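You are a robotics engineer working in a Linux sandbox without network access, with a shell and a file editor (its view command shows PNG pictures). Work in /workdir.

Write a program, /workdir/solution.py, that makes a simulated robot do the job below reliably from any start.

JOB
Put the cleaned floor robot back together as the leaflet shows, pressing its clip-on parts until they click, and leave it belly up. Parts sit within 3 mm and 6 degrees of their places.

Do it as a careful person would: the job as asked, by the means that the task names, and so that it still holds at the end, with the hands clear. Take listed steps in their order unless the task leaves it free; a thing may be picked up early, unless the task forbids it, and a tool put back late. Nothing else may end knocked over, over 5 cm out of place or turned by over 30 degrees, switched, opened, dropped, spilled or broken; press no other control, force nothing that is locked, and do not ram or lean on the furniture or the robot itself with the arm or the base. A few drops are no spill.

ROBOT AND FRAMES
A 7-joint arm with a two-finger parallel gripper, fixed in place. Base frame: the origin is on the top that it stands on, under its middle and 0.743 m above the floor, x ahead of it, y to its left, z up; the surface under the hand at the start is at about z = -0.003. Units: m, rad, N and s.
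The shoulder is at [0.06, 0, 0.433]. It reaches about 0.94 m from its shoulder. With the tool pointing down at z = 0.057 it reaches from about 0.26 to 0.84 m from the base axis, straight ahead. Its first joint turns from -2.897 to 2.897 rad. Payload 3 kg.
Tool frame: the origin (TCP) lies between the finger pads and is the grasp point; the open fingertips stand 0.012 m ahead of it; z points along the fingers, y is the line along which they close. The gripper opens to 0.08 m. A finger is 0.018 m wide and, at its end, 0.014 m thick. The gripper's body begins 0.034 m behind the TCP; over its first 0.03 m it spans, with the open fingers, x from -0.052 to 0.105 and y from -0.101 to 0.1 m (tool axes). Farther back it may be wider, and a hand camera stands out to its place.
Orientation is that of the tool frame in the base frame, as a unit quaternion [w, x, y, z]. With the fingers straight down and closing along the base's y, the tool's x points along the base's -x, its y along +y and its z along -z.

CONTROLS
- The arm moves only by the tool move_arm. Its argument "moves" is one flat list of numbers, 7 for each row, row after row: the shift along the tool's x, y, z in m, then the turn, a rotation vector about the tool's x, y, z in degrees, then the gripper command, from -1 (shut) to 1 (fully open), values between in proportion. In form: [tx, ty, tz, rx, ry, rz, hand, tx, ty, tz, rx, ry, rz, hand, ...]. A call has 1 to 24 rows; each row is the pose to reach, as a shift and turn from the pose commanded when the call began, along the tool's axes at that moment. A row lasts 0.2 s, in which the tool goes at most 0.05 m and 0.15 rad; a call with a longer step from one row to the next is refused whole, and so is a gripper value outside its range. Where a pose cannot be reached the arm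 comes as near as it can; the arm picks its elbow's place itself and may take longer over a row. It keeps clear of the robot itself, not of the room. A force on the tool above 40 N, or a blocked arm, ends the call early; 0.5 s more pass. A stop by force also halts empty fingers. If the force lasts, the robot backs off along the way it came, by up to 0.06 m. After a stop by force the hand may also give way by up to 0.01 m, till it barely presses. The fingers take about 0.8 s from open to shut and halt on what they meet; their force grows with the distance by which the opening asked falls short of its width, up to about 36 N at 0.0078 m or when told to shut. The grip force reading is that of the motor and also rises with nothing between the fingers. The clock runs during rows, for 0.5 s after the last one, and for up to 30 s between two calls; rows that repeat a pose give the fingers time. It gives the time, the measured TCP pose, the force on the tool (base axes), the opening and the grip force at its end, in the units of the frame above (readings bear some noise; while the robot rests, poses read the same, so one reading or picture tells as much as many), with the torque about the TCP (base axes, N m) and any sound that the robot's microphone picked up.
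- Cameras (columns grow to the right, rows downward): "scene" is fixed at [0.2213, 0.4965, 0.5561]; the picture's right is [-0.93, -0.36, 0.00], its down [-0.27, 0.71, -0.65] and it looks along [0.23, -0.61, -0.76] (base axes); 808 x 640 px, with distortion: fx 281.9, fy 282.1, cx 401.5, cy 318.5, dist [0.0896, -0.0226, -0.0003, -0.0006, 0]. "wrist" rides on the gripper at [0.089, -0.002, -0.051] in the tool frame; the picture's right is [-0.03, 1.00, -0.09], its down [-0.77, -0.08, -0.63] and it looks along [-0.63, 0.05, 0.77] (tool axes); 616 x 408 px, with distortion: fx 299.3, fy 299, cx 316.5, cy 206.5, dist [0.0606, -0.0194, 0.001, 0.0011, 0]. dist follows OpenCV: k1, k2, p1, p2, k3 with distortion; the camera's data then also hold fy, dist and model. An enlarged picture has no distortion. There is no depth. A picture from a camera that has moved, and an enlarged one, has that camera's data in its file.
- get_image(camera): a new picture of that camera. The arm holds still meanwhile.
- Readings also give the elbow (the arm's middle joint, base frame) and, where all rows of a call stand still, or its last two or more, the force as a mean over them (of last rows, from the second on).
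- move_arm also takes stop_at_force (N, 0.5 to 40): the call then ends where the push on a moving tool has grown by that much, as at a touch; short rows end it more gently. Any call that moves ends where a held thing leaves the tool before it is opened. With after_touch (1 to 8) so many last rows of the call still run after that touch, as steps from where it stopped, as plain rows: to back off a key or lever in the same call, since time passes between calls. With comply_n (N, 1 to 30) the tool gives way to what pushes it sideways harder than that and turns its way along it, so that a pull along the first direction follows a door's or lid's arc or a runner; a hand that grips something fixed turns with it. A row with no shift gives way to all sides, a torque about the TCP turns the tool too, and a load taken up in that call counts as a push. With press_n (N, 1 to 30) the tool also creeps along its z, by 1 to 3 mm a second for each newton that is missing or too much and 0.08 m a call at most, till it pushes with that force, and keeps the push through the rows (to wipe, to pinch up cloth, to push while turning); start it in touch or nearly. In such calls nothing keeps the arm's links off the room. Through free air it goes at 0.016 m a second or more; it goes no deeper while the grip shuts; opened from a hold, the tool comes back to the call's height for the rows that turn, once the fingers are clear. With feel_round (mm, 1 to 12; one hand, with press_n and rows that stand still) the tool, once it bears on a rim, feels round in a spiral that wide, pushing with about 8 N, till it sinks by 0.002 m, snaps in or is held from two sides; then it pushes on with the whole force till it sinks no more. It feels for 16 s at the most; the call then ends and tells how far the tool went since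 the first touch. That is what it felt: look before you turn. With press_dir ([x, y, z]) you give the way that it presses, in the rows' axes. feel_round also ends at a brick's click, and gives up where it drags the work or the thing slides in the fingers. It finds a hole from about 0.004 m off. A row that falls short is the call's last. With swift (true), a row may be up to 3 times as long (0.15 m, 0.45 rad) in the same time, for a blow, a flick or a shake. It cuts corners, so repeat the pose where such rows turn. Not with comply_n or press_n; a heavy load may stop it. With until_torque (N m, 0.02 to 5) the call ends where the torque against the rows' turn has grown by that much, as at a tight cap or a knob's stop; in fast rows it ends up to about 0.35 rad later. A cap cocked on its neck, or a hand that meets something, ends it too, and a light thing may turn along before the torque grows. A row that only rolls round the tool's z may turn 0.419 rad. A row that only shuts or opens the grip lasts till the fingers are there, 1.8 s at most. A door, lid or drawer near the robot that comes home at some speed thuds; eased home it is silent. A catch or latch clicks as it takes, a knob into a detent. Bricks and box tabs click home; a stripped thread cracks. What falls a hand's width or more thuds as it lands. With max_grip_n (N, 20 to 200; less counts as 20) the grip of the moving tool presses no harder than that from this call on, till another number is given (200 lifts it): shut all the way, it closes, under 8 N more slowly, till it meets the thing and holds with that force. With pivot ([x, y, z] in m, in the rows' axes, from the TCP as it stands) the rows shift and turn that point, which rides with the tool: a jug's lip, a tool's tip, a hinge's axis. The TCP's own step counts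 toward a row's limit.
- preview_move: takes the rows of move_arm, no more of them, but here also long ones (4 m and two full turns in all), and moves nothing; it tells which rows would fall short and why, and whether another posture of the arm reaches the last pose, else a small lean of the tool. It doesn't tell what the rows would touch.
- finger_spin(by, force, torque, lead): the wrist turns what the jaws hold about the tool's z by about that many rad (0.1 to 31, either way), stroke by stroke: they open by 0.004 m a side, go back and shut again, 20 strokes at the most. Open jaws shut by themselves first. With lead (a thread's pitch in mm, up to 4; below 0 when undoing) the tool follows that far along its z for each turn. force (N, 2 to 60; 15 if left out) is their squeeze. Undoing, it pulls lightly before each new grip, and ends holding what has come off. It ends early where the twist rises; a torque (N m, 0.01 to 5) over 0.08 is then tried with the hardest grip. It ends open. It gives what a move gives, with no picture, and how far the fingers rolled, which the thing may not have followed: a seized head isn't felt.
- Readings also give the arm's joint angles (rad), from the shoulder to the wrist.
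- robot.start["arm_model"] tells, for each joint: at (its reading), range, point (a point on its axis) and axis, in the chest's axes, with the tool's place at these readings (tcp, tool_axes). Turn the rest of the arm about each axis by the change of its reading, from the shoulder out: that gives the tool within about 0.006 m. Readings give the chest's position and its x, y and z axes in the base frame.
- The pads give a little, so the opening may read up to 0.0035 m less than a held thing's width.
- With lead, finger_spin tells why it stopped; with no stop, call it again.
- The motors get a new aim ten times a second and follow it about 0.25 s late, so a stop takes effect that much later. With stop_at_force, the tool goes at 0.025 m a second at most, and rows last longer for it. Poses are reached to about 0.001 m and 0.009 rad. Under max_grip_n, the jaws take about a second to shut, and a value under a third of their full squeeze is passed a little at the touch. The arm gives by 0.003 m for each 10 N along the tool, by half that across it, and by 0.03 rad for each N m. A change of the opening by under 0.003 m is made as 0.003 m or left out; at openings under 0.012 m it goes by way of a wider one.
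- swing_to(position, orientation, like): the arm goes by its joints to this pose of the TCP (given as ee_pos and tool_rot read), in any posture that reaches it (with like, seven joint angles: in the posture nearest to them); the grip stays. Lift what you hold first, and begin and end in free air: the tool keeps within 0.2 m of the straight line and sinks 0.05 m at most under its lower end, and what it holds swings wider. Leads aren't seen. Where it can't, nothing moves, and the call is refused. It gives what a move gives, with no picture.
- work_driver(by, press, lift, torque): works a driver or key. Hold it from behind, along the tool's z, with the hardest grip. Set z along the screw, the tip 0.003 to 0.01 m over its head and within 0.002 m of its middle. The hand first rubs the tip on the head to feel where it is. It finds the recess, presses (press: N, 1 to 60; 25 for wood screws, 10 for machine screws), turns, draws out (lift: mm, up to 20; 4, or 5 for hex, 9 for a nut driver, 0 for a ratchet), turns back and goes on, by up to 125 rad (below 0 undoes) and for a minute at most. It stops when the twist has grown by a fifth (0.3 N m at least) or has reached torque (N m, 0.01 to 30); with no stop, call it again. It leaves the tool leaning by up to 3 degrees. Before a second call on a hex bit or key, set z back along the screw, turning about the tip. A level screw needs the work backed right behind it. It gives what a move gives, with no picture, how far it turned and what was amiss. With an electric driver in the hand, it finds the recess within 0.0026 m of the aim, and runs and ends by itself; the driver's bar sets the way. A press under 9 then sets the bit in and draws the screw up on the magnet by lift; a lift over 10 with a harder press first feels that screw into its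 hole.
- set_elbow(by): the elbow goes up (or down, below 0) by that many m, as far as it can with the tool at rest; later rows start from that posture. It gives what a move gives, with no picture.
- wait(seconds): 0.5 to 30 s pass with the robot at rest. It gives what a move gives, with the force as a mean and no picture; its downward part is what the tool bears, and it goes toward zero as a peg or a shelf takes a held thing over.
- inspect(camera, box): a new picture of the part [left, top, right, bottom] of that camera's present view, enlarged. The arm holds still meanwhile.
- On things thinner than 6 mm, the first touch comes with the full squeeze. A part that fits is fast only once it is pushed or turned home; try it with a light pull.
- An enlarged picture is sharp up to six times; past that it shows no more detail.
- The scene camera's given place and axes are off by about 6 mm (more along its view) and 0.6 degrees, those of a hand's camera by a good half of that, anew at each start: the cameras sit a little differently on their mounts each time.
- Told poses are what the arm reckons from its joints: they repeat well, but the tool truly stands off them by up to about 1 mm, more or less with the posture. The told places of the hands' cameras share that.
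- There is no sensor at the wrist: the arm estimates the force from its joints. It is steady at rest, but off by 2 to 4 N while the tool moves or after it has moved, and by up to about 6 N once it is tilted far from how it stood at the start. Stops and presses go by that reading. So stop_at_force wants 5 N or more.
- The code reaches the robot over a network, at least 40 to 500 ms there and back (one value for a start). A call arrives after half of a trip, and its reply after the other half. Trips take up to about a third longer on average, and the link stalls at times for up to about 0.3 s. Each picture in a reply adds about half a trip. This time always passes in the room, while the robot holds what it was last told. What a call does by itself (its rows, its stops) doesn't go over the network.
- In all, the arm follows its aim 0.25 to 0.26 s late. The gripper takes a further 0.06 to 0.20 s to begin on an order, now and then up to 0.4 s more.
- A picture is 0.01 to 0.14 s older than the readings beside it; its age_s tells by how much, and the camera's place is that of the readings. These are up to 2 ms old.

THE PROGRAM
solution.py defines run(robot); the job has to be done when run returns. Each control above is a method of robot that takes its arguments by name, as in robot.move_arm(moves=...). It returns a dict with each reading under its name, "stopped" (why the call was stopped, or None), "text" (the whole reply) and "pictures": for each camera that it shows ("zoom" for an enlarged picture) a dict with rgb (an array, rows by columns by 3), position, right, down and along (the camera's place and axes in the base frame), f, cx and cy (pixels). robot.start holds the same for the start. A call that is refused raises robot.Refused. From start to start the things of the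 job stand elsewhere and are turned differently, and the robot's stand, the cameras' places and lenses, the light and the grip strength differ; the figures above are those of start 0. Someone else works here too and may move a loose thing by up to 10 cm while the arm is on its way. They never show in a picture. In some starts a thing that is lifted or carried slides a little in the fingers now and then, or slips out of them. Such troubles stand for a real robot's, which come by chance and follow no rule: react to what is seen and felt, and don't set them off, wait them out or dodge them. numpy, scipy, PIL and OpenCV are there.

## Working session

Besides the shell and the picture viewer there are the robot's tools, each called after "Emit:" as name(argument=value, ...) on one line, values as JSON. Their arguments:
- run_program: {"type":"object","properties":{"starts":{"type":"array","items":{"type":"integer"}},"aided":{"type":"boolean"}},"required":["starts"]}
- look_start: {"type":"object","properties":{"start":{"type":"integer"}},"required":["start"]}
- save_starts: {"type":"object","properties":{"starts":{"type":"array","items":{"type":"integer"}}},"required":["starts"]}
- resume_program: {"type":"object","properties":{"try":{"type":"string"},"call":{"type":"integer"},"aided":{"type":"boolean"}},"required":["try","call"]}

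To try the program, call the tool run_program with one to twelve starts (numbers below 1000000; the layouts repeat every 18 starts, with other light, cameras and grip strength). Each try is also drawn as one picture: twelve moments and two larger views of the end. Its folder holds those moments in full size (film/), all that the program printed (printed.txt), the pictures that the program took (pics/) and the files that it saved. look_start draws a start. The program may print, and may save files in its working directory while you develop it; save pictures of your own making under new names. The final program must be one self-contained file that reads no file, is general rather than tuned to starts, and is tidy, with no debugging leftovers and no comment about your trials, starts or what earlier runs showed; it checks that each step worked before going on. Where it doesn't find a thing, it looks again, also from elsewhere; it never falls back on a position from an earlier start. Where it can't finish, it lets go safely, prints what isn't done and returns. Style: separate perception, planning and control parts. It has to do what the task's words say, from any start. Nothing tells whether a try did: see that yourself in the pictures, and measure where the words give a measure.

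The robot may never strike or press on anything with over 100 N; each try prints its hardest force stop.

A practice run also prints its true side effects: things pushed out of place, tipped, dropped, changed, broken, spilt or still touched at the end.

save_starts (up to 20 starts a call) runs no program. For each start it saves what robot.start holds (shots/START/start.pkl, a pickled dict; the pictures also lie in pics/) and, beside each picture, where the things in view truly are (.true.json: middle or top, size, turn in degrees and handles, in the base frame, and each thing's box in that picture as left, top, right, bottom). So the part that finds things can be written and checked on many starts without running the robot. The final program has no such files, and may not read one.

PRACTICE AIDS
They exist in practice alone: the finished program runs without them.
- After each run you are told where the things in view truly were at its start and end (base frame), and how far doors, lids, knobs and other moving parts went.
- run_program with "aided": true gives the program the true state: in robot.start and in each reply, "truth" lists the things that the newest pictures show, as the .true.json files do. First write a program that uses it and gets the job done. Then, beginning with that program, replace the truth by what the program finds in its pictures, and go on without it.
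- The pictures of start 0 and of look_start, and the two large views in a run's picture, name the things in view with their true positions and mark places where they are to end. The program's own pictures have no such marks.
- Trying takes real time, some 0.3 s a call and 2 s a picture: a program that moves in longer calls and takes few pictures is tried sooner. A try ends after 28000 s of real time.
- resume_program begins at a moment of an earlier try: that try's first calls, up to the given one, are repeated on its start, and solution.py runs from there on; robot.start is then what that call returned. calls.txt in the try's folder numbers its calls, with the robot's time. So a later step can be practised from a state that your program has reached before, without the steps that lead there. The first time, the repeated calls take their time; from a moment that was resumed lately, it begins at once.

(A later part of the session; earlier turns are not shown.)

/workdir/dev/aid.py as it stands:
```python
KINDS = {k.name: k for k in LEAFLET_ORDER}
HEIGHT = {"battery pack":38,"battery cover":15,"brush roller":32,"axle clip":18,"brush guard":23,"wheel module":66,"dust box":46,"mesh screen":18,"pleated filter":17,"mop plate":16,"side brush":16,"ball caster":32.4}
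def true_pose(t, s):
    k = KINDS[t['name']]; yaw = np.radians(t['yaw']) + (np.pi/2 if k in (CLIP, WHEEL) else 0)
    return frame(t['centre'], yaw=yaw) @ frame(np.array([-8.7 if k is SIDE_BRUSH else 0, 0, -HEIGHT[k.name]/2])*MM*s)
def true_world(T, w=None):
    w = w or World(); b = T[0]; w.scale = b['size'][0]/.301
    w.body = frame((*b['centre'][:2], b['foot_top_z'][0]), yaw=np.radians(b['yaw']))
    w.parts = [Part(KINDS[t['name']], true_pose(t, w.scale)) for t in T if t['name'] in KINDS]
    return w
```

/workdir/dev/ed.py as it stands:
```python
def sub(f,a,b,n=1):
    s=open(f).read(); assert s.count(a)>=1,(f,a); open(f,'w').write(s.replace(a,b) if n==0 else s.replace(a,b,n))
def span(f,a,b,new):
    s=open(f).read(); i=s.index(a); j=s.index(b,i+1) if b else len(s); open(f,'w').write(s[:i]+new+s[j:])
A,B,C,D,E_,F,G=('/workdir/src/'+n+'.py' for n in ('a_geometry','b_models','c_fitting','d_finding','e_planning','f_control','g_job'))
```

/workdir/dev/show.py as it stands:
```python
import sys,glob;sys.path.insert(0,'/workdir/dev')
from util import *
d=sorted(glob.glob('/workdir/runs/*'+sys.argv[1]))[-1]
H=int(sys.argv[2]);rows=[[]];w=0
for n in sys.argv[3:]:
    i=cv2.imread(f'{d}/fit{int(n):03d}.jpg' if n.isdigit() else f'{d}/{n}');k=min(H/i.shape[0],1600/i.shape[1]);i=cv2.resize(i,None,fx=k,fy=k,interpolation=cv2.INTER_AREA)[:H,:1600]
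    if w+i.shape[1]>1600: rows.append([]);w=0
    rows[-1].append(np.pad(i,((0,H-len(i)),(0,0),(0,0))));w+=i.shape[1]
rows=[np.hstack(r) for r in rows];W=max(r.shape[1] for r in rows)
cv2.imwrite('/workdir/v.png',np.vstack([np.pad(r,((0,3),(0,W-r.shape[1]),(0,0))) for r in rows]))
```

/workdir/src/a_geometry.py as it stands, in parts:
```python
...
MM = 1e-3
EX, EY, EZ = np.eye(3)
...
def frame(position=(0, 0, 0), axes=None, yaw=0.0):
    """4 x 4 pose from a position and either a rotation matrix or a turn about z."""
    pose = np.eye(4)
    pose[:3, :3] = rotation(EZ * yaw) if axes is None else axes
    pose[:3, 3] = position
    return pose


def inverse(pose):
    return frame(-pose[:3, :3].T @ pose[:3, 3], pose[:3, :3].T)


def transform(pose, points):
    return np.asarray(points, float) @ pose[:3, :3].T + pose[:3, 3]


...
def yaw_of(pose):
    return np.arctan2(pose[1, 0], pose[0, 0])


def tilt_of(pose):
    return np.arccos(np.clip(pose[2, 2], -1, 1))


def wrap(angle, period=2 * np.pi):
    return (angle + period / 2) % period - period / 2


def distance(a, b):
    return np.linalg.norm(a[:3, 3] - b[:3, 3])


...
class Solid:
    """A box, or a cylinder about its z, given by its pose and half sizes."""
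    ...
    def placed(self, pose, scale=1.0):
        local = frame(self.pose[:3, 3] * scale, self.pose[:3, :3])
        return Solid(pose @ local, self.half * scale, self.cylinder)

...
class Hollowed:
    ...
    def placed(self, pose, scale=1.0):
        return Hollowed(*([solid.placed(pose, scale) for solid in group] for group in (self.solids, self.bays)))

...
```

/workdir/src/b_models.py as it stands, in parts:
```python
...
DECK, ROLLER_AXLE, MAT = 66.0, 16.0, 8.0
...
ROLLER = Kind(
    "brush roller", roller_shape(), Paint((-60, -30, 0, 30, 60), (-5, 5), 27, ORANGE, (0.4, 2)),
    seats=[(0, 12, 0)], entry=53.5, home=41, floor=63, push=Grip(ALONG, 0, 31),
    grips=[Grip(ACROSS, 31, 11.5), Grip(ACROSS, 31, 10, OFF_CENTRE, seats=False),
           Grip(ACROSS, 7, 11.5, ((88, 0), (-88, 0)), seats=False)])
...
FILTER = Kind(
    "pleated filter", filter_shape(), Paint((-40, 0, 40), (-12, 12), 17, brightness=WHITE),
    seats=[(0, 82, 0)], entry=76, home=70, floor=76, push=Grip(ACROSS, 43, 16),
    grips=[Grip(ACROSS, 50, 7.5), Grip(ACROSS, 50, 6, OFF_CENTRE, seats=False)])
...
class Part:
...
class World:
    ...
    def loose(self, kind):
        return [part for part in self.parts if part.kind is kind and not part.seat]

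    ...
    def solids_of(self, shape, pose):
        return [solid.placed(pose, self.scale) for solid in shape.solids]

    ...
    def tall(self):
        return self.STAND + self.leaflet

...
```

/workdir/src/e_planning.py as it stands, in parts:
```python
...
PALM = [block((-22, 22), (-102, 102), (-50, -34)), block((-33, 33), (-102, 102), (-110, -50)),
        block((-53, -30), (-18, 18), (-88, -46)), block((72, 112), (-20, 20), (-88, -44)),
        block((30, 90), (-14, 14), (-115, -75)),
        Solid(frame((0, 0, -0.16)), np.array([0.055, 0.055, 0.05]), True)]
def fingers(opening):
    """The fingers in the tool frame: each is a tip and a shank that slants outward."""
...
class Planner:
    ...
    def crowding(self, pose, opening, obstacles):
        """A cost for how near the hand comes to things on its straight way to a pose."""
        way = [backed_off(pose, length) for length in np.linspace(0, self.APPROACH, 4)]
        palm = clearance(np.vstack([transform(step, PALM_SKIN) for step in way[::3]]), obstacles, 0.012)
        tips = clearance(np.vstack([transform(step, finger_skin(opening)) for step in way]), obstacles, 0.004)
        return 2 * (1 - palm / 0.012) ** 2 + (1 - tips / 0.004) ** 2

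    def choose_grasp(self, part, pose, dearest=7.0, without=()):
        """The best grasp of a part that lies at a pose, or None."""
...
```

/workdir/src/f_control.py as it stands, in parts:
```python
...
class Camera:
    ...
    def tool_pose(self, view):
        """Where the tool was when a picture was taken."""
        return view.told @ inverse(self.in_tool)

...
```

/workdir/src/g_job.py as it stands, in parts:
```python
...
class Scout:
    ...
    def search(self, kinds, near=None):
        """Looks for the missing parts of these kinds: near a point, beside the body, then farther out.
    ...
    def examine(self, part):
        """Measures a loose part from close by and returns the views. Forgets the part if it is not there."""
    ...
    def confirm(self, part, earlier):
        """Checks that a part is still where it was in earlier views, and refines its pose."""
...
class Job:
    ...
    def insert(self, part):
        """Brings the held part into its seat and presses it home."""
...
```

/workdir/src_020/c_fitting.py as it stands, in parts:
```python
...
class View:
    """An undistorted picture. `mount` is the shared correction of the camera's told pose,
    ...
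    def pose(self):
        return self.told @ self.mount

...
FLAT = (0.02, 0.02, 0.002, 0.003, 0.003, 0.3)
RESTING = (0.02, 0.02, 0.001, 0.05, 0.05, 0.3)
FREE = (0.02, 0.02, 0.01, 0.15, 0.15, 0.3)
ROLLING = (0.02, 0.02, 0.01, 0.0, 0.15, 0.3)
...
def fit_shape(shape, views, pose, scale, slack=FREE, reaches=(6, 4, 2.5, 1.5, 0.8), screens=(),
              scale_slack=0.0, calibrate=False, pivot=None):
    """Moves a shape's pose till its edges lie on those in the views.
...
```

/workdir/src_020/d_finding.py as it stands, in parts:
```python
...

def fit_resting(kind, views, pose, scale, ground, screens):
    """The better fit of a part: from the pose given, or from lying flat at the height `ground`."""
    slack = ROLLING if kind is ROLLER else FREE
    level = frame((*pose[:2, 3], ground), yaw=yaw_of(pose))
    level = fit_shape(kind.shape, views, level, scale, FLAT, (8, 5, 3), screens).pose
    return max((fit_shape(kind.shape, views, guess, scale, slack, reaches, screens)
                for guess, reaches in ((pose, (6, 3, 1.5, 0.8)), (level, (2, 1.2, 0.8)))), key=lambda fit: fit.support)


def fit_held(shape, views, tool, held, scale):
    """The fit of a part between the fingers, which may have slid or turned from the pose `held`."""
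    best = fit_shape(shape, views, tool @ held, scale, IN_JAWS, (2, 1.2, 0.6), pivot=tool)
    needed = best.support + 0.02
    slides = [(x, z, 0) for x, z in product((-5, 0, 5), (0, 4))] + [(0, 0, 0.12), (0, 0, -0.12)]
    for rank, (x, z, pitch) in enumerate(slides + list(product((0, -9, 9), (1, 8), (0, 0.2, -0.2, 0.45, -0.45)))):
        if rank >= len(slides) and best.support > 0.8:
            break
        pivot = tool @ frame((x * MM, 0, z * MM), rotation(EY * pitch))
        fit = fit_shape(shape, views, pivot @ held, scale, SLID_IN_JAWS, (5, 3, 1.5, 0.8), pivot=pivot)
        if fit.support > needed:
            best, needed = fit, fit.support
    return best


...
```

```bash
cd /workdir && ./lg 021_start0 . 130 | awk '$1>=372 && $1<=470' | grep -v checkp; echo; ./lg 021_start3 . 130 | awk '($1>=205 && $1<=272) || ($1>=462 && $1<=565)' | grep -v checkp
```

```text
372 555: pushed pleated filter 71.06 
373 556: SEATED pleated filter 0 {0 -1.6 0.5|0 t0} 
376 561: examined mop plate 0.958 0.958 1 {-0.9 1.8 -1.7|-0 t7}  #60
376 561: grasp mop plate 0.715 0.543 True 0.031 0.04 
378 564: confirm 0.956 0.953 0.552 {-0.8 1.6 -1.5|-0 t6}  #61
382 570: gripped 0.031 0.031 [1.9 -2.9 -1] 
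387 572: in hand 0.984 0.419 <13.3 0.3 0.3|0 1.7 -0.1> {-14.7 1.1 -0.7|-0 t6}  #62
393 577: in hand 0.985 0.414 <0.5 0.1 -0.2|0 -0.3 -0.1> {-14.5 -0.2 -0.5|1 t0}  #63
393 577: body 0.999 0.0219 <0.6 0.2 0.2|0 0 0> 4  #64
396 588:   > the tool went since the first touch: [0.0005, -0.0002, -0.001] | stopped in row 5: it sank and bears again, or is hel
399 593: press 14 -0.0005 [-4.3 -0.3 13.1] 
400 595: press 22 -0.0005 [-6.8 0.8 21.6] 
401 597: press 29 -0.0002 [-9 1.9 27.7] 
403 616:   > the tool went since the first touch: [-0.0018, 0.0021, -0.0006] 
403 616: press 30 -0.0008 [-2.6 -0.9 11.9] 
410 620: in hand 1.01 0.429 <1.4 -0.1 -1.9|0.1 8.1 0.1> {-18.5 0 2.3|0 t8}  #65
410 620: body 0.999 0.0201 <-0.2 0.5 -0.3|0 0 0> 4  #66
413 637:   > the tool went since the first touch: [0.0013, 0.0029, -0.0016] | stopped in row 5: it sank and bears again, or is hel
420 640: in hand 1.01 0.433 <3.2 0 -0.7|-0.1 4.2 0.1> {-21.8 -0.2 1.5|0 t4}  #67
420 640: body 0.973 0.0229 <-0.1 -0.1 0|0 0 0> 4  #68
423 656:   > the tool went since the first touch: [0.0009, 0.0023, -0.0035] | stopped in row 5: it sank and bears again, or is hel
425 658: release at 69.53 0 
426 660:   ~ moved mop plate [8 0 -8] -6 
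427 662:   ~ moved mop plate [5 -1 -2] -2 
432 669: pushed mop plate 59.64 
435 673: pushed mop plate 59.85 
436 674: TROUBLE mop plate it does not go home 
445 684: relocated 0.967 <-0.4 -0.1 0.1|-0.1 -0.1 0>  #69
447 687: examined mop plate 0.494 0.823 0.793 {-45.3 6.2 -8.8|13 t7}  #70
454 694: examined mop plate 0.549 0.916 1 {-4.6 47.5 -75.5|12 t10}  #71
456 696: examined mop plate 0.536 0.894 0.821 {-251.6 -4.3 -89.2|16 t22}  #72
458 700: examined mop plate 0.555 0.925 0.946 {-2.8 46.9 -75.3|12 t7}  #73

209 315: examined axle clip 0.983 0.983 1 {-0.8 -0.2 2.6|-0 t1}  #29
209 315: grasp axle clip 0.0177 0 True 0.028 0.044 
211 317: confirm 0.985 0.991 1 {-1.0 -0.1 0.7|-1 t1}  #30
215 324: gripped 0.0272 0.028 [0.3 -0.2 0.3] 
217 325: in hand 0.996 0.621 <0.4 -0.1 -0.4|-0.2 2.2 0.3> {-0.6 -0.9 1.3|-1 t2}  #31
220 330: in hand 0.988 0.636 <0.5 -0.1 -0.3|-0.1 0.7 0.1> {0.1 -1.5 1.3|-0 t1}  #32
220 330: body 0.96 0.216 <0.2 -0.3 0.2|0.1 -0.1 0> 1  #33
222 334: release at 66.58 0 
223 336:   ~ moved axle clip [1 -2 -2] -1 
227 342:   > stopped in row 7: touch 
228 344: press 14 -0.0003 [-4.5 -6.3 14.8] 
229 346: press 22 -0.0001 [-5.1 -5.9 21.1] 
230 348: press 29 -0.0001 [-7.3 -8.9 28.6] 
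231 349: pushed axle clip 65.14 
234 353:   > stopped in row 5: touch 
235 355: press 14 -0.0003 [-2.4 -3.1 14] 
236 357: press 22 -0.0002 [-4.8 -6.8 23.5] 
237 359: press 29 -0.0002 [-6.1 -8.8 29.5] 
238 360: pushed axle clip 65.14 
239 362: TROUBLE axle clip it does not go home 
247 370: relocated 0.853 <-0.6 -1.0 -0.5|-0.2 -0.2 -0.1>  #34
249 374: examined axle clip 0.825 0.825 0.629 {3.4 -2.5 -3.6|-6 t6}  #35
249 374: grasp axle clip 3.3 3.1 True 0.028 0.037 
251 385: confirm 0.826 0.869 0.803 {0.4 -3.0 2.9|-0 t3}  #36
255 392: gripped 0.0272 0.028 [-0.3 0 0.3] 
257 393: in hand 0.987 0.652 <-0.9 0 3.3|-0.1 -17.8 0.2> {0 3.9 0.9|-0 t21}  #37
260 397: in hand 0.982 0.652 <0.7 -0.1 -0.6|0 0.1 0.1> {-0.2 0.3 1.0|0 t0}  #38
260 397: body 0.959 0.182 <0.6 0.4 0.3|0.2 0 0> 1  #39
263 403: press 14 -0.0003 [-4 -5.4 15.3] 
264 405:   > heard: snap 
264 405: press 22 -0.0015 [-3.7 -8.1 23.1] 
265 406: release at 60.59 1 
267 409: SEATED axle clip 1 {-0.1 -0.1 -0.2|0 t0} 
271 415: examined brush guard 0.913 0.913 1 {-0.1 0.6 1.5|0 t0}  #40
271 415: grasp brush guard 0.0063 0 True 0.0131 0.029 
462 705: examined mop plate 0.962 0.962 1 {-1.4 1.7 1.8|-1 t14}  #73
462 705: grasp mop plate 3.69 3.15 True 0.0299 0.035 
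464 722: confirm 0.904 0.883 0.614 {-0.5 0.1 1.0|-0 t7}  #74
468 728: gripped 0.0296 0.0299 [1 -0.7 0.3] 
473 730: in hand 0.969 0.476 <0 -0.1 1.5|-0.1 -0.2 0.2> {-0.1 0.9 -0.5|-0 t7}  #75
474 733: refused [1.4 0.536 0.192 2.28 2.54 -0.267 -0.344] [0.934 0.42 -0.012 2.54 -0.00396 0.174 -1.54] 
474 733: refused [1.4 0.536 0.192 2.28 2.54 -0.267 -0.344] [1.16 0.478 0.09 2.41 1.27 -0.0464 -0.941] 
481 739: in hand 0.984 0.467 <15.2 0.2 0.3|0.1 0.5 -0.3> {-14.3 -0.7 0|0 t1}  #76
481 739: body 0.999 0.0137 <-0.2 -0.4 0.1|0 0 -0.1> 4  #77
484 752:   > the tool went since the first touch: [-0.0013, -0.0023, -0.0022] | stopped in row 5: it sank and bears again, or is h
487 756: press 14 -0.0004 [-3.5 -3.9 13.1] 
488 758: press 22 -0.0007 [-4.5 -5.8 21.2] 
489 760: press 29 -0.0001 [-4.4 -5.6 28.1] 
491 779:   > the tool went since the first touch: [-0.0005, 0.0022, -0.0004] 
491 779: press 30 -0.0005 [-1.2 -4.3 5.4] 
498 783: in hand 1 0.471 <10.4 -0.1 -2.4|-0.2 7.7 -0.1> {-27.0 -0.3 3.8|0 t8}  #78
498 783: body 0.997 0.0274 <0 -0.2 0|0 0 0> 4  #79
501 805:   > the tool went since the first touch: [-0.0014, 0, -0.0039] 
504 809: press 14 -0.0002 [-3.3 -3.1 15.8] 
505 811: press 22 -0.0001 [-4.9 -4.8 24] 
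506 813: press 29 -0.0002 [-5.8 -6.3 27.4] 
507 815: release at 66.76 0 
508 816:   ~ moved mop plate [1 0 -3] -1 
512 822:   > stopped in row 4: touch 
513 823: press 14 -0.0001 [-4.5 -3.1 13.8] 
514 825: press 22 -0.0001 [-4.6 -6.2 24] 
515 827: press 29 0 [-6.2 -7.6 29.3] 
516 829: pushed mop plate 73.22 
519 833:   > stopped in row 6: touch 
520 835: press 14 -0.0002 [-4.9 -4.3 15.9] 
521 837: press 22 0 [-6.1 -5.5 21.4] 
522 838: press 29 -0.0001 [-8.1 -7.6 29.6] 
523 840: pushed mop plate 73.43 
524 841: TROUBLE mop plate it does not go home 
533 851: relocated 0.948 <-0.6 -1.7 -0.1|0.1 -0.2 0.1>  #80
535 856: examined mop plate 0.953 0.953 0.946 {0.7 0.1 0.6|-0 t2}  #81
535 856: grasp mop plate 0.0457 0 True 0.0299 0.046 
537 860: confirm 0.963 0.987 0.6 {0.4 -0.1 0.1|-0 t2}  #82
541 867: gripped 0.0292 0.0299 [-0.7 -1.1 0.1] 
546 868: in hand 1.01 0.462 <-0.7 0 0|-0.1 -0.3 0.4> {1.3 -0.1 0|0 t1}  #83
551 871: in hand 1.01 0.467 <0.2 -0.1 0.1|-0.1 -0.1 0.2> {1.1 -0.1 -0.5|-0 t0}  #84
551 871: body 0.989 0.0247 <0.2 0.8 -0.4|0 0 0.1> 4  #85
555 879: press 14 -0.0008 [-2.6 -3.1 12] 
556 881: press 22 -0.0001 [-4.6 -5.1 22.4] 
557 883: press 29 -0.0002 [-7.4 -8.9 30.4] 
558 884: release at 66.3 0 
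563 892:   > stopped in row 5: touch 
564 894: press 14 -0.0004 [-3.6 -3.6 13.5] 
565 896:   > heard: snap 
565 896: press 22 -0.0011 [-5.8 -5.4 21.5] 
```

```bash
cd /workdir && python3 - <<'E'
import cv2,numpy as np
ims=[cv2.imread(f) for f in ('runs/021_start0/fit062.jpg','runs/021_start3/fit075.jpg','runs/021_start3/fit076.jpg')]
print([i.shape for i in ims])
cv2.imwrite('v.png',np.vstack([cv2.resize(i,(1700,283)) for i in ims]))
E
```

```text
[(411, 2480, 3), (411, 2480, 3), (411, 2480, 3)]
```

View /workdir/v.png

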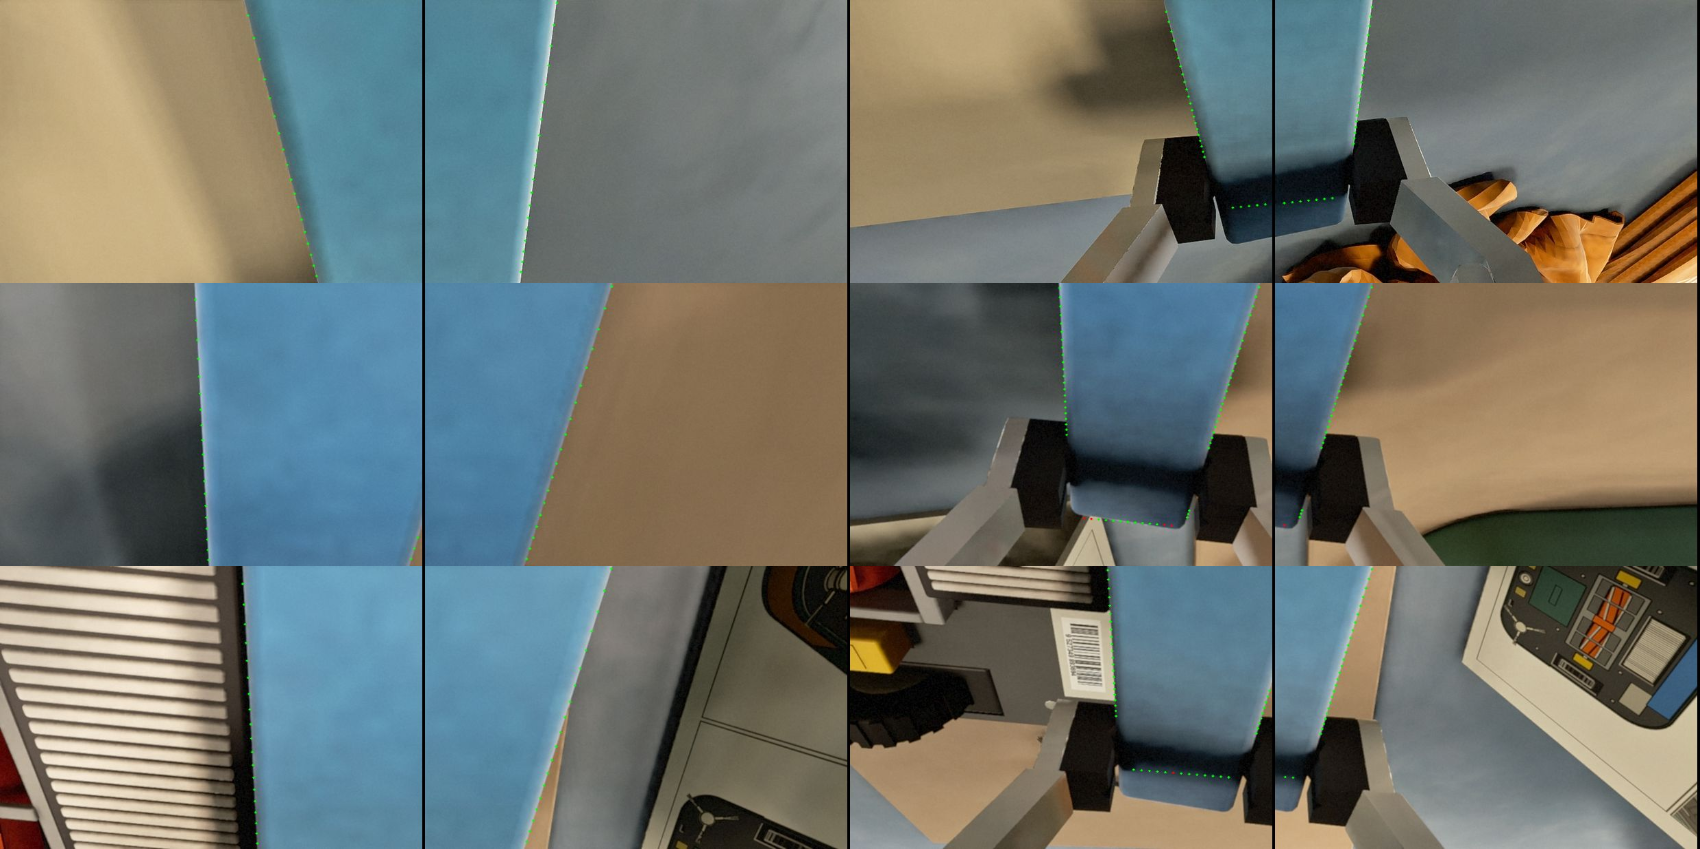

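```bash
cd /workdir && python3 dev/show.py 021_start0 300 70 71 73; ./lg 021_start9 . 130 | awk '($1>=240 && $1<=262) || ($1>=385 && $1<=410) || ($1>=475 && $1<=487)' | grep -v checkp; echo;  ./lg 021_start1 . 130 | awk '($1>=100 && $1<=127) || ($1>=165 && $1<=200) || ($1>=312 && $1<=318) || ($1>=530 && $1<=541)' | grep -v checkp
```

```text
242 350: examined wheel module 0.843 0.971 1 {-4.7 1.3 -5.7|0 t5}  #35
242 350: grasp wheel module 0.282 0.121 True 0.0171 0.026 
244 353: confirm 0.891 0.82 1 {-3.5 1.2 -4.7|0 t4}  #36
247 358:   > stopped in row 6: touch 
247 358: TROUBLE wheel module the fingers met something 
255 366: relocated 0.918 <-0.1 0.6 -0.3|0.1 0 0>  #37
257 369: examined wheel module 0.85 0.966 1 {-2.7 0.5 -2.1|0 t4}  #38
257 369: grasp wheel module 0.161 0 True 0.0171 0.026 
259 372: confirm 0.909 0.847 1 {-2.5 0 -1.7|0 t4}  #39
387 560: examined pleated filter 0.879 0.984 1 {-0.3 -0.6 1.1|0 t1}  #61
387 560: grasp pleated filter 1.32 1.13 True 0.0474 0.056 
389 564: confirm 0.962 0.938 1 {-0.3 -0.5 1.2|0 t0}  #62
392 568:   > stopped in row 6: touch 
392 568: TROUBLE pleated filter the fingers met something 
400 577: relocated 0.961 <-0.3 0.2 0|0.1 -0.2 0>  #63
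402 580: examined pleated filter 0.89 0.973 1 {-0.2 -0.7 1.4|0 t0}  #64
402 580: grasp pleated filter 1.18 0.985 True 0.0474 0.056 
404 584: confirm 0.948 0.919 1 {-0.2 -0.7 1.3|0 t0}  #65
407 589:   > stopped in row 7: touch 
407 589: TROUBLE pleated filter the fingers met something 
475 682: relocated 0.964 <0 -0.2 0.1|0 0 0>  #78
477 684: examined pleated filter 0.885 0.97 1 {-0.2 -0.7 1.0|0 t1}  #79
477 684: grasp pleated filter 1.39 1.2 True 0.0474 0.056 
479 688: confirm 0.939 0.907 1 {-0.3 -0.6 1.1|0 t0}  #80
483 695: gripped 0.0464 0.0474 [-0.7 1.4 1.2] 
485 696: in hand 0.972 0.915 <0.7 0.1 0.3|0.1 0.3 -0.1> {0 -0.1 2.1|0 t0}  #81

102 173: release at 42.44 0 
107 182:   ~ moved battery pack [0 0 -19] 0 
107 182:   > stopped in row 12: touch 
108 185:   > stopped in row 6: the force on the tool passed its limit at 40 N (the readings are from after the stop) 
108 185: press 14 0 [-1.4 0.1 4.1] 
109 187:   > stopped in row 6: the force on the tool passed its limit at 45 N (the readings are from after the stop) 
109 187: press 22 0.0001 [0.2 0 -1] 
110 188:   > stopped in row 4: the force on the tool passed its limit at 50 N (the readings are from after the stop) 
110 188: press 29 -0.0001 [-0.8 1.3 0.2] 
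111 190: pushed battery pack 23.84 
112 192: SEATED battery pack 0 {-0.5 0.4 1.1|-0 t0} 
116 199: examined battery cover 0.97 0.97 1 {0.4 -0.3 -1.5|-0 t1}  #11
116 199: grasp battery cover 0.621 0.0823 True 0.0118 0.044 
119 208: confirm 0.97 0.976 1 {0.6 0.2 0.2|-0 t0}  #12
123 215:   ~ moved battery cover [-8 -3 0] -1 
123 215: gripped 0.0109 0.0118 [0.1 -0.5 0.2] 
125 216: in hand 0.959 0.682 <0.1 0.2 -0.1|-0.1 -0.3 0.2> {0 0.2 0.9|-1 t0}  #13
172 311: grasp brush roller 3.14 0.387 False 0.00686 0.016 
174 315: confirm 0.831 0.784 1 {-0.1 -0.4 0|0 t0}  #21
178 322: gripped 0.0066 0.00686 [-0.4 -1.4 -0.1] 
180 324: in hand 0.932 0.0858 <4.9 -0.1 -3.0|0 5.6 -0.1> {7.8 -8.8 -4.7|2 t25}  #22
185 341:   > stopped in row 10: touch 
185 341: set down <2.8 -0.2 7.2|0.2 0.1 0.1> [-1 1.5 0.1] 
186 342:   ~ moved brush roller [0 -3 -7] -1 
191 351: examined brush roller 0.944 0.944 0.94 {-0.4 -0.1 0.4|1 t0}  #23
191 351: grasp brush roller 0.981 0.0845 True 0.0304 0.078 
194 359: confirm 0.907 0.889 0.946 {-0.2 0.5 -0.1|0 t0}  #24
198 367:   ~ moved brush roller [-7 15 0] 0 
198 367: gripped 0.0303 0.0304 [0.1 0.7 -0.3] 
314 566:   > stopped in row 5: touch 
315 569:   ~ moved wheel module [0 0 -6] 0 
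315 569: press 14 -0.0063 [-2.6 0.8 8.6] 
316 571:   ~ moved wheel module [0 0 -10] 0 
316 571:   > heard: snap | stopped in row 6: the force on the tool passed its limit at 40 N (the readings are from after the stop)
316 571: press 22 -0.0092 [-0.5 0.2 0] 
317 573: pushed wheel module 22.61 
318 574: SEATED wheel module 1 {0.5 0.5 -0.2|-0 t0} 
532 946: release at 56.12 0 
537 954:   > stopped in row 6: touch 
538 956: press 14 -0.0003 [-1.8 1 12.9] 
539 958:   > heard: snap | stopped in row 2: the force on the tool passed its limit at 40 N (the readings are from after the stop)
539 958: press 22 -0.0005 [-1.3 -0.1 0.3] 
540 959: pushed ball caster 54.73 
541 961: SEATED ball caster 1 {0.2 -0.5 -0.3|15 t0} 
```

View /workdir/v.png

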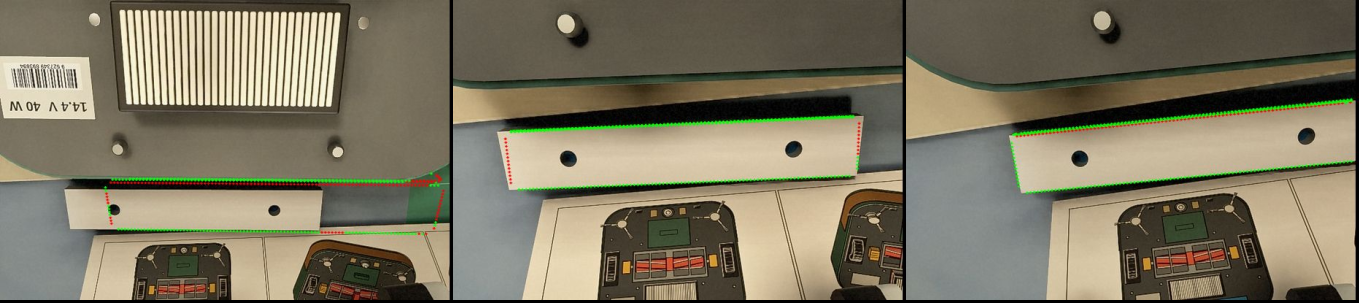

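```bash
cd /workdir && python3 dev/show.py 021_start9 400 36 62; cat > dev/ck.py <<'E'
import pickle,glob,sys,json
exec(''.join(open(f).read() for f in sorted(glob.glob('/workdir/src/[a-z]_*.py')))); exec(open('/workdir/dev/aid.py').read())
np.set_printoptions(precision=3,suppress=True,linewidth=160)
def log(*a,**k): pass
def off(*a): return ''
def load(run,n):
    st=pickle.load(open(glob.glob(f'/workdir/runs/{run}/ck{n}.pkl')[0],'rb'))
    class R: start=dict(st['start'],pictures=dict(wrist=st['wrist']))
    job=Job(R); w=job.world; w.body,w.scale,w.bench=st['body'],st['scale'],st['bench']
    w.parts=[Part(KINDS[n],p,s) for n,p,s in st['parts']]; w.leaflet,w.heaps=([Solid(*c) for c in st[k]] for k in ('leaflet','heaps'))
    job.camera.mount[:]=st['mount']; job.known=st['known']; job.run_dir=run; return job
def view(job,n,width=.08):
    f=f'/workdir/runs/{job.run_dir}/pics/{n:03d}_zoom'; p=json.load(open(f+'.json')); p['rgb']=cv2.imread(f+'.png')[:,:,::-1]
    v=View(p,job.camera.mount); t=job.camera.tool_pose(v); v.screens=[s.placed(t) for s in fingers(width)+PALM[:2]]; return v
def err(job,kind,pose):
    P=[true_pose(t,job.world.scale) for t in job.known if t['name']==kind.name]
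    p=min(P,key=lambda p:distance(p,pose)); return np.round(np.r_[(inverse(p)@pose)[:3,3]*1e3,np.degrees(wrap(yaw_of(pose)-yaw_of(p),kind.period)),np.degrees(tilt_of(pose))],1)
E
cat > /tmp/a.py <<'E'
exec(open('/workdir/dev/ck.py').read())
j=load('021_start9',400); w=j.world; P=j.planner
for p in w.parts:
    if not p.seat: print(p.kind.name,err(j,p.kind,p.pose))
p=w.loose(FILTER)[0]; g=P.choose_grasp(p,p.pose); print(g.cost,g.crowding,g.opening)
for o in w.parts:
    if o is not p and not o.seat: print(o.kind.name,[round(P.crowding(p.pose@g.entry,op,w.solids_of(o.kind.shape,o.pose)),2) for op in (.052,.056,.063)])
print(P.crowding(p.pose@g.entry,.056,w.tall()),P.crowding(p.pose@g.entry,.056,w.heaps))
E
python3 /tmp/a.py; cat runs/021_start9/pics/242_zoom.json | head -c 400
```

```text
pleated filter [-0.3 -0.5  1.2  0.1  0.3]
mop plate [ 0.8  2.9 -4.  -0.7 11.3]
side brush [-1.   0.5 -1.7 -0.1  1.6]
side brush [-3.8  0.4 -1.4 -0.5  1.6]
ball caster [ 1.2  0.2 -2.  -6.1  0.7]
1.3081285443987478 1.1176727103695412 0.056
mop plate [np.float64(0.93), np.float64(1.12), np.float64(1.49)]
side brush [0.0, 0.0, 0.0]
side brush [0.0, 0.0, 0.0]
ball caster [0.0, 0.0, 0.0]
0.0 0.0cat: runs/021_start9/pics/242_zoom.json: No such file or directory
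```

View /workdir/v.png

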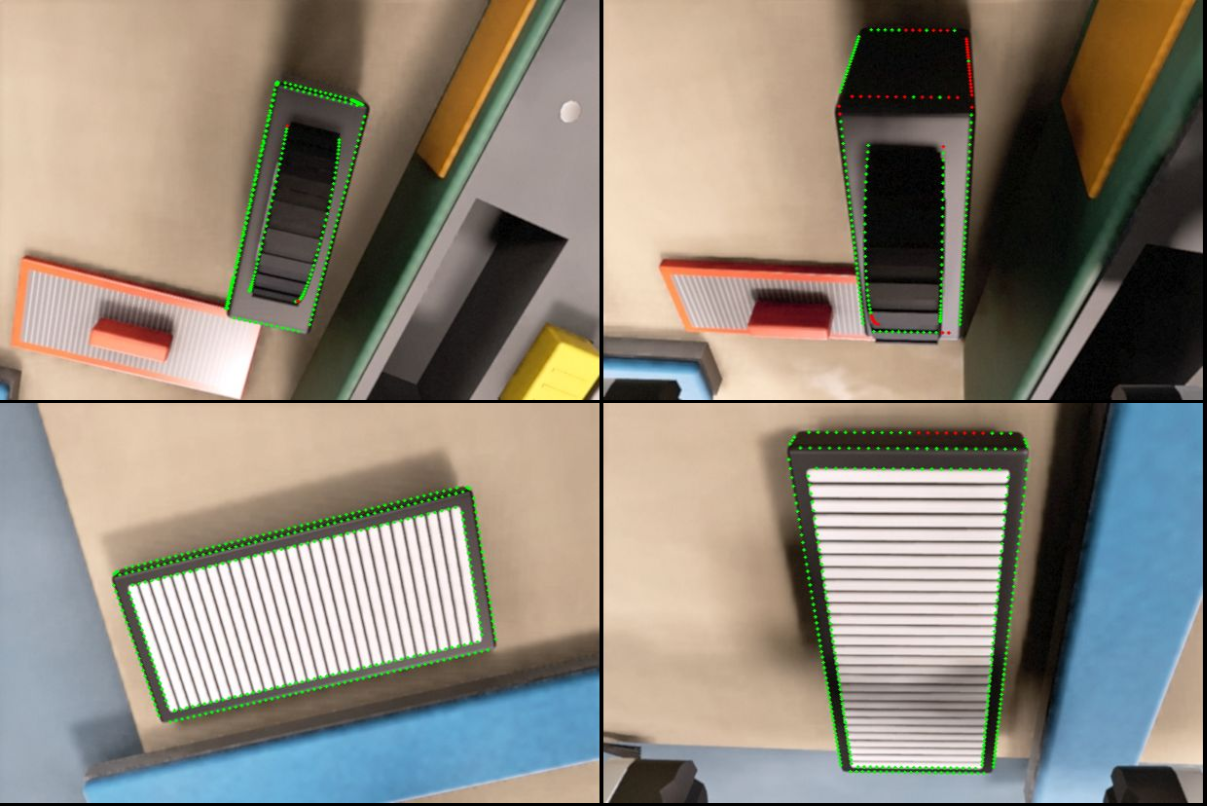

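```bash
cd /workdir && ls runs/021_start9/pics | wc -l; ls runs/021_start9/pics | grep png | sed -n '95,110p' | tr '\n' ' '; sed -n '240,245p' runs/021_start9/calls.txt | cut -c1-150; cat runs/021_start9/pics/$(ls runs/021_start9/pics | grep json | sed -n 100p); cat dev/aid.py; du -sh runs; df -h . | tail -1
```

```text
350
294_zoom.png 296_zoom.png 302_zoom.png 305_zoom.png 306_zoom.png 324_zoom.png 326_zoom.png 332_zoom.png 335_zoom.png 336_zoom.png 353_zoom.png 356_zoom.png 358_zoom.png 364_zoom.png 372_zoom.png 375_zoom.png 240 348.3 s swing_to
241 350.0 s move_arm
242 350.1 s inspect
243 352.7 s swing_to
244 352.8 s inspect
245 354.7 s move_arm
{"position": [0.528, -0.2301, 0.2418], "right": [0.4399, 0.898, 0.0016], "down": [0.8364, -0.4103, 0.3634], "along": [0.327, -0.1585, -0.9316], "f": 811.2, "cx": 325.0, "cy": 298.4, "age_s": 0.018}KINDS = {k.name: k for k in LEAFLET_ORDER}
HEIGHT = {"battery pack":38,"battery cover":15,"brush roller":32,"axle clip":18,"brush guard":23,"wheel module":66,"dust box":46,"mesh screen":18,"pleated filter":17,"mop plate":16,"side brush":16,"ball caster":32.4}
def true_pose(t, s):
    k = KINDS[t['name']]; yaw = np.radians(t['yaw']) + (np.pi/2 if k in (CLIP, WHEEL) else 0)
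    return frame(t['centre'], yaw=yaw) @ frame(np.array([-8.7 if k is SIDE_BRUSH else 0, 0, -HEIGHT[k.name]/2])*MM*s)
def true_world(T, w=None):
    w = w or World(); b = T[0]; w.scale = b['size'][0]/.301
    w.body = frame((*b['centre'][:2], b['foot_top_z'][0]), yaw=np.radians(b['yaw']))
    w.parts = [Part(KINDS[t['name']], true_pose(t, w.scale)) for t in T if t['name'] in KINDS]
    return w
1.2G	runs
/dev/vda        252G  2.8G   79G   4% /
```

```bash
cd /workdir && cat >> dev/ck.py <<'E'
import re,os
def pics_of(run):
    calls=[l.split() for l in open(f'/workdir/runs/{run}/calls.txt') if l[0].isdigit()]
    ins=[int(c[0]) for c in calls if c[3]=='inspect']
    files=sorted(int(os.path.basename(f).split('_')[0]) for f in glob.glob(f'/workdir/runs/{run}/pics/*_zoom.png'))
    return dict(zip(ins[-len(files):] if len(ins)>len(files) and files[0]>20 else ins,files))
def views_at(job,pm,n,width=.08):
    V=[]
    while n in pm: V.insert(0,view(job,pm[n],width)); n-=1
    return V
def picks(run):
    pm=pics_of(run); ck=ex=None
    for l in open(f'/workdir/runs/{run}/log.txt'):
        n=int(l.split()[0])
        if 'checkpoint' in l: ck=n; moved=False
        if '~ moved' in l: moved=True
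        if m:=re.search(r'examined ([a-z ]+) ',l): ex=(n,KINDS[m[1]])
        if 'confirm' in l and not moved and n in pm:
            job=load(run,ck); A,B=views_at(job,pm,ex[0]),views_at(job,pm,n); t=job.camera.tool_pose(B[0])
            L=job.world.loose(ex[1])
            if L: yield job,min(L,key=lambda p:distance(p.pose,t)),A,B,n
E
cat > dev/r1.py <<'E'
exec(open('/workdir/dev/ck.py').read())
import time
R=[]
for run in sys.argv[1:]:
  for job,part,A,B,n in picks(run):
    w=job.world; sc=job.scout; sc.face=lambda *a:True; k=part.kind; t=time.time()
    job.camera.picture_of=lambda *a:A
    if not sc.examine(part): print(run,n,k.name,'LOST'); continue
    e1=err(job,k,part.pose); job.camera.picture_of=lambda *a:B
    try: sc.confirm(part,A)
    except Trouble: print('moved',end=' ')
    e2=err(job,k,part.pose); tt=min((t for t in job.known if t['name']==k.name),key=lambda t:np.linalg.norm(part.pose[:3,3]-t['centre']))['tilt']
    R.append(np.r_[e1,e2])
    if max(np.linalg.norm(e1[:3]-(0,0,1))/4,np.linalg.norm(e2[:3]-(0,0,1))/2.5)>1 or abs(e2[4]-tt)>2.5: print(run,n,k.name,e1,e2,'true tilt',tt,'%.1fs'%(time.time()-t))
R=np.array(R); print(len(R),R.mean(0),R.std(0))
E
python3 dev/r1.py 020_start5 021_start1 021_start9 > o1.txt & python3 dev/r1.py 021_start0 021_start3 > o2.txt; wait; cat o1.txt o2.txt
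```

```text
020_start5 66 battery pack [ 2.8 -0.9  1.2  0.5  8. ] [ 2.6 -1.   1.2  0.5  7.9] true tilt 8 1.1s
020_start5 116 brush roller [-1.  -0.1  3.  -0.4  0.1] [-0.7  0.2  2.5 -0.3  0.2] true tilt 5 1.2s
020_start5 209 wheel module [-3.8  3.1 -5.7  0.   3.3] [-0.9 -0.   0.2 -0.3  0.7] true tilt 0 1.2s
020_start5 370 side brush [-3.6 -0.7  2.   0.2  0.8] [-3.6 -0.6  1.3  0.3  0.5] true tilt 0 1.0s
021_start1 73 battery pack [-1.  -0.1 -1.3  0.2  0.6] [-0.8 -0.6 -1.7  0.2  1. ] true tilt 0 0.8s
021_start1 174 brush roller [-0.1 -0.7  0.1  0.1  0.3] [-0.1 -0.4  0.   0.   0.2] true tilt 136 1.2s
021_start1 194 brush roller [-0.4 -0.1  0.5  0.6  0. ] [-0.2  0.5 -0.1  0.3  0.1] true tilt 136 1.4s
021_start1 293 wheel module [ 0.1 -0.4 -1.2  0.2  0.7] [ 0.2 -0.4 -1.9  0.2  1.3] true tilt 0 0.9s
021_start1 408 pleated filter [ 1.1 -2.2  0.1  0.1 10.5] [ 1.2 -2.2 -0.1  0.1 10.4] true tilt 11 1.3s
021_start1 470 side brush [-2.6  0.9 -0.5  0.2  0.2] [-2.7  0.9 -0.2  0.2  0.8] true tilt 0 0.9s
021_start1 494 side brush [-3.2  0.5 -0.6 -0.2  0.9] [-3.2  0.5 -0.6 -0.2  0.8] true tilt 0 0.9s
021_start9 122 brush roller [0.6 0.6 1.8 0.4 0.3] [0.8 0.3 2.  0.3 0.3] true tilt 5 0.7s
021_start9 244 wheel module [-4.7  1.3 -5.7  0.3  4.5] [-3.5  1.2 -4.7  0.2  3.7] true tilt 0 0.7s
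021_start9 259 wheel module [-2.7  0.5 -2.1  0.3  3.8] [-2.5  0.  -1.7  0.4  4.2] true tilt 0 0.7s
021_start9 333 dust box [-0.2  0.9  0.4  0.1  1. ] [-0.1  0.8 -0.1  0.1  0.9] true tilt 7 1.0s
021_start9 567 side brush [-3.1  0.   1.7 -0.3  0.7] [-3.  -0.2  0.9 -0.4  0.4] true tilt 0 0.9s
58 [-0.522 -0.172  0.498  0.036  1.614 -0.378 -0.169  0.417 -0.357  1.231] [1.34  0.913 1.877 2.538 2.477 1.185 0.648 1.26  2.275 2.273]
021_start0 135 brush roller [-0.2 -0.6  0.9  0.4  0.1] [-0.2 -0.5  0.9  0.5  0. ] true tilt 5 0.7s
021_start0 378 mop plate [-0.9  1.8 -1.7 -0.3  6.7] [-0.8  1.6 -1.5 -0.3  5.9] true tilt 0 1.0s
021_start3 123 brush roller [ 0.6 -0.8  1.9  0.7  0.4] [ 0.6 -0.7  1.2  0.7  0.7] true tilt 11 1.0s
021_start3 251 axle clip [ 3.4 -2.5 -3.6 -6.   6.4] [ 0.4 -3.   2.9 -0.1  3. ] true tilt 0 0.8s
021_start3 299 wheel module [-4.5 -1.4 -4.2 -0.5  3.5] [-0.6 -1.5  0.9 -0.   1.2] true tilt 0 0.7s
021_start3 464 mop plate [-1.4  1.7  1.8 -0.6 13.9] [-0.5  0.1  1.1 -0.1  6.9] true tilt 15 1.6s
021_start3 537 mop plate [ 0.7  0.1  0.6 -0.4  1.8] [ 0.4 -0.1  0.2 -0.2  1.5] true tilt 15 1.5s
021_start3 572 side brush [-2.9  0.4  0.6 -0.3  0.8] [-3.2  0.5  0.2 -0.3  0.8] true tilt 0 1.5s
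021_start3 594 side brush [-2.8  0.9  1.1  0.5  0.8] [-3.   0.9  0.4  0.5  0.3] true tilt 0 1.0s
32 [-0.159 -0.028  0.419  0.206  1.778 -0.25  -0.147  0.597  0.531  1.231] [1.408 0.84  1.645 2.146 2.728 0.882 0.777 0.861 2.46  1.793]
```

```bash
cd /workdir && python3 - <<'E'
exec(open('dev/ed.py').read())
span(D,'def fit_resting','def fit_held','''def fit_resting(kind, views, pose, scale, ground, screens):
    """The fit of a part that lies about at a pose. Unless the views clearly show otherwise, it lies
    flat at the height `ground` or beside the mat."""
    guesses = [frame((*pose[:2, 3], ground - drop * MM), yaw=yaw_of(pose)) @ frame(slide * MM * EX)
               for drop, slide in ((0, 0), (0, 4), (0, -4), (MAT, 0))]
    level = max((fit_shape(kind.shape, views, guess, scale, LEVEL, (6, 3, 1.5, 0.8), screens) for guess in guesses),
                key=lambda fit: fit.support)
    free = [fit_shape(kind.shape, views, guess, scale, ROLLING if kind is ROLLER else FREE, reaches, screens)
            for guess, reaches in ((pose, (6, 3, 1.5, 0.8)), (level.pose, (3, 2, 1.2, 0.8)))]
    return max([level] + free, key=lambda fit: fit.support + 0.025 * (fit is level))


''')
sub(C,"RESTING = ","LEVEL = (0.02, 0.02, 0.0004, 0.002, 0.002, 0.3)\nRESTING = ")
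sub('dev/aid.py',"-8.7 if","-11.6 if")
sub('dev/r1.py',"abs(e2[4]-tt)>2.5","(abs(e2[4]-tt)>2.5 and k is not ROLLER)")
E
python3 dev/r1.py 020_start5 021_start1 021_start9 > o1.txt & python3 dev/r1.py 021_start0 021_start3 > o2.txt; wait; cat o1.txt o2.txt
```

```text
020_start5 66 battery pack [ 2.8 -0.9  1.2  0.5  8. ] [ 2.6 -1.   1.2  0.5  7.9] true tilt 8 1.5s
020_start5 209 wheel module [-3.8  3.1 -5.7  0.   3.4] [-1.2  0.   0.6 -0.3  0. ] true tilt 0 1.6s
020_start5 313 pleated filter [  1.4  -4.7 -10.7   0.3   4.8] [0.6 0.8 2.7 0.  9.5] true tilt 10 2.0s
021_start1 73 battery pack [-0.9  0.  -0.9  0.2  0.1] [-0.8 -0.6 -1.7  0.2  1. ] true tilt 0 1.7s
021_start1 408 pleated filter [ 1.5 -0.6 -5.5 -0.2  7. ] [ 2.2 -2.1 -2.6  0.3 11.2] true tilt 11 1.7s
021_start9 244 wheel module [-4.7  1.3 -5.7  0.3  4.5] [0.2 0.1 0.8 0.5 0. ] true tilt 0 1.4s
021_start9 333 dust box [-0.3  0.7  0.2  0.1  0.4] [-0.   0.5 -0.1  0.1  0.4] true tilt 7 1.7s
58 [-0.11  -0.19   0.031  0.091  0.784  0.071 -0.172  0.538 -0.44   0.797] [1.111 0.974 2.168 2.312 1.968 0.699 0.611 1.04  2.317 2.354]
021_start3 251 axle clip [ 3.4 -2.5 -3.6 -6.   6.4] [ 0.4 -3.7  3.1  0.1  0. ] true tilt 0 1.4s
021_start3 299 wheel module [-4.5 -1.4 -4.2 -0.5  3.5] [-0.6 -0.9  0.8 -0.1  0.2] true tilt 0 1.4s
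021_start3 464 mop plate [-1.2  0.1  2.1 -0.5  7.3] [-0.5  0.1  1.1 -0.1  6.9] true tilt 15 2.2s
021_start3 537 mop plate [ 0.7  0.1  0.6 -0.4  1.8] [ 0.4 -0.1  0.2 -0.2  1.5] true tilt 15 1.9s
32 [-0.119 -0.091  0.325  0.191  0.997 -0.062 -0.169  0.709 -0.256  0.556] [1.112 0.765 1.291 2.174 2.151 0.457 0.791 0.734 2.044 1.616]
```

```bash
cd /workdir && python3 - <<'E'
exec(open('dev/ed.py').read())
span(D,'def fit_resting','def fit_held','''def fit_resting(kind, views, pose, scale, ground, screens):
    """The fit of a part that lies about at a pose. Unless the views clearly show otherwise, it lies
    flat at the height `ground` or beside the mat, and it cannot be sunk into the table."""
    def level_fit(drop, slides):
        guess = frame((*pose[:2, 3], ground - drop * MM), yaw=yaw_of(pose))
        return max((fit_shape(kind.shape, views, guess @ frame(slide * MM * EX), scale, LEVEL, (6, 3, 1.5, 0.8), screens)
                    for slide in slides), key=lambda fit: fit.support)

    def likelihood(fit):
        lowest = transform(fit.pose, kind.shape.samples[:, :3] * scale)[:, 2].min()
        return fit.support + 0.025 * (tilt_of(fit.pose) < 0.005) - 20 * max(0.0, ground - MAT * MM - lowest)

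    level = [level_fit(0, (0, 4, -4)), level_fit(MAT, (0,))]
    free = [fit_shape(kind.shape, views, guess, scale, ROLLING if kind is ROLLER else FREE, (reach, 3, 1.5, 0.8), screens)
            for guess, reach in [(pose, 6)] + [(fit.pose, 4) for fit in level]]
    return max(level + free, key=likelihood)


''')
E
python3 dev/r1.py 020_start5 021_start1 021_start9 > o1.txt & python3 dev/r1.py 021_start0 021_start3 > o2.txt; wait; cat o1.txt o2.txt
```

```text
020_start5 66 battery pack [ 2.8 -0.9  1.2  0.5  8. ] [ 2.6 -1.   1.2  0.5  7.9] true tilt 8 2.4s
020_start5 209 wheel module [-3.8  3.1 -5.8  0.   3.3] [-1.4  0.   0.5 -0.3  0. ] true tilt 0 2.7s
020_start5 343 mop plate [ 0.8 -3.  -0.9  0.1  8.3] [ 1.7 -3.4 -3.5  0.3  8.9] true tilt 0 2.7s
021_start1 73 battery pack [-0.9  0.  -0.9  0.2  0.1] [-0.8 -0.6 -1.6  0.2  0.9] true tilt 0 1.6s
021_start1 408 pleated filter [ 1.1 -2.2  0.1  0.1 10.5] [ 1.2 -2.2 -0.1  0.1 10.4] true tilt 11 3.3s
021_start9 244 wheel module [-4.7  1.3 -5.7  0.3  4.5] [0.2 0.1 0.8 0.5 0. ] true tilt 0 1.6s
021_start9 259 wheel module [-4.   0.5 -3.2  0.7  5.5] [-0.1  0.   0.3  0.4  0. ] true tilt 0 1.7s
021_start9 333 dust box [-0.2  0.9  0.4  0.1  1. ] [-0.1  0.8 -0.1  0.1  0.9] true tilt 7 2.0s
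58 [-0.138 -0.143  0.391 -0.026  1.136  0.078 -0.217  0.509 -0.09   0.974] [1.157 0.914 1.627 2.817 2.638 0.697 0.757 1.095 2.959 2.519]
021_start3 251 axle clip [ 3.4 -2.5 -3.6 -6.   6.4] [ 0.4 -3.7  3.1  0.1  0. ] true tilt 0 1.2s
021_start3 299 wheel module [-4.5 -1.4 -4.2 -0.5  3.5] [-0.6 -0.9  0.8 -0.1  0.2] true tilt 0 1.9s
021_start3 464 mop plate [-1.3  0.5  2.  -0.6  8.8] [-0.6  0.1  0.1 -0.1  6. ] true tilt 15 2.5s
021_start3 537 mop plate [-1.3 -4.1 -5.5 -0.5 10.4] [ 0.4 -0.1  0.2 -0.2  1.5] true tilt 15 2.8s
32 [-0.159 -0.213  0.106  0.184  1.363 -0.059 -0.166  0.666 -0.253  0.547] [1.148 1.043 1.683 2.176 2.807 0.473 0.792 0.75  2.044 1.506]
```

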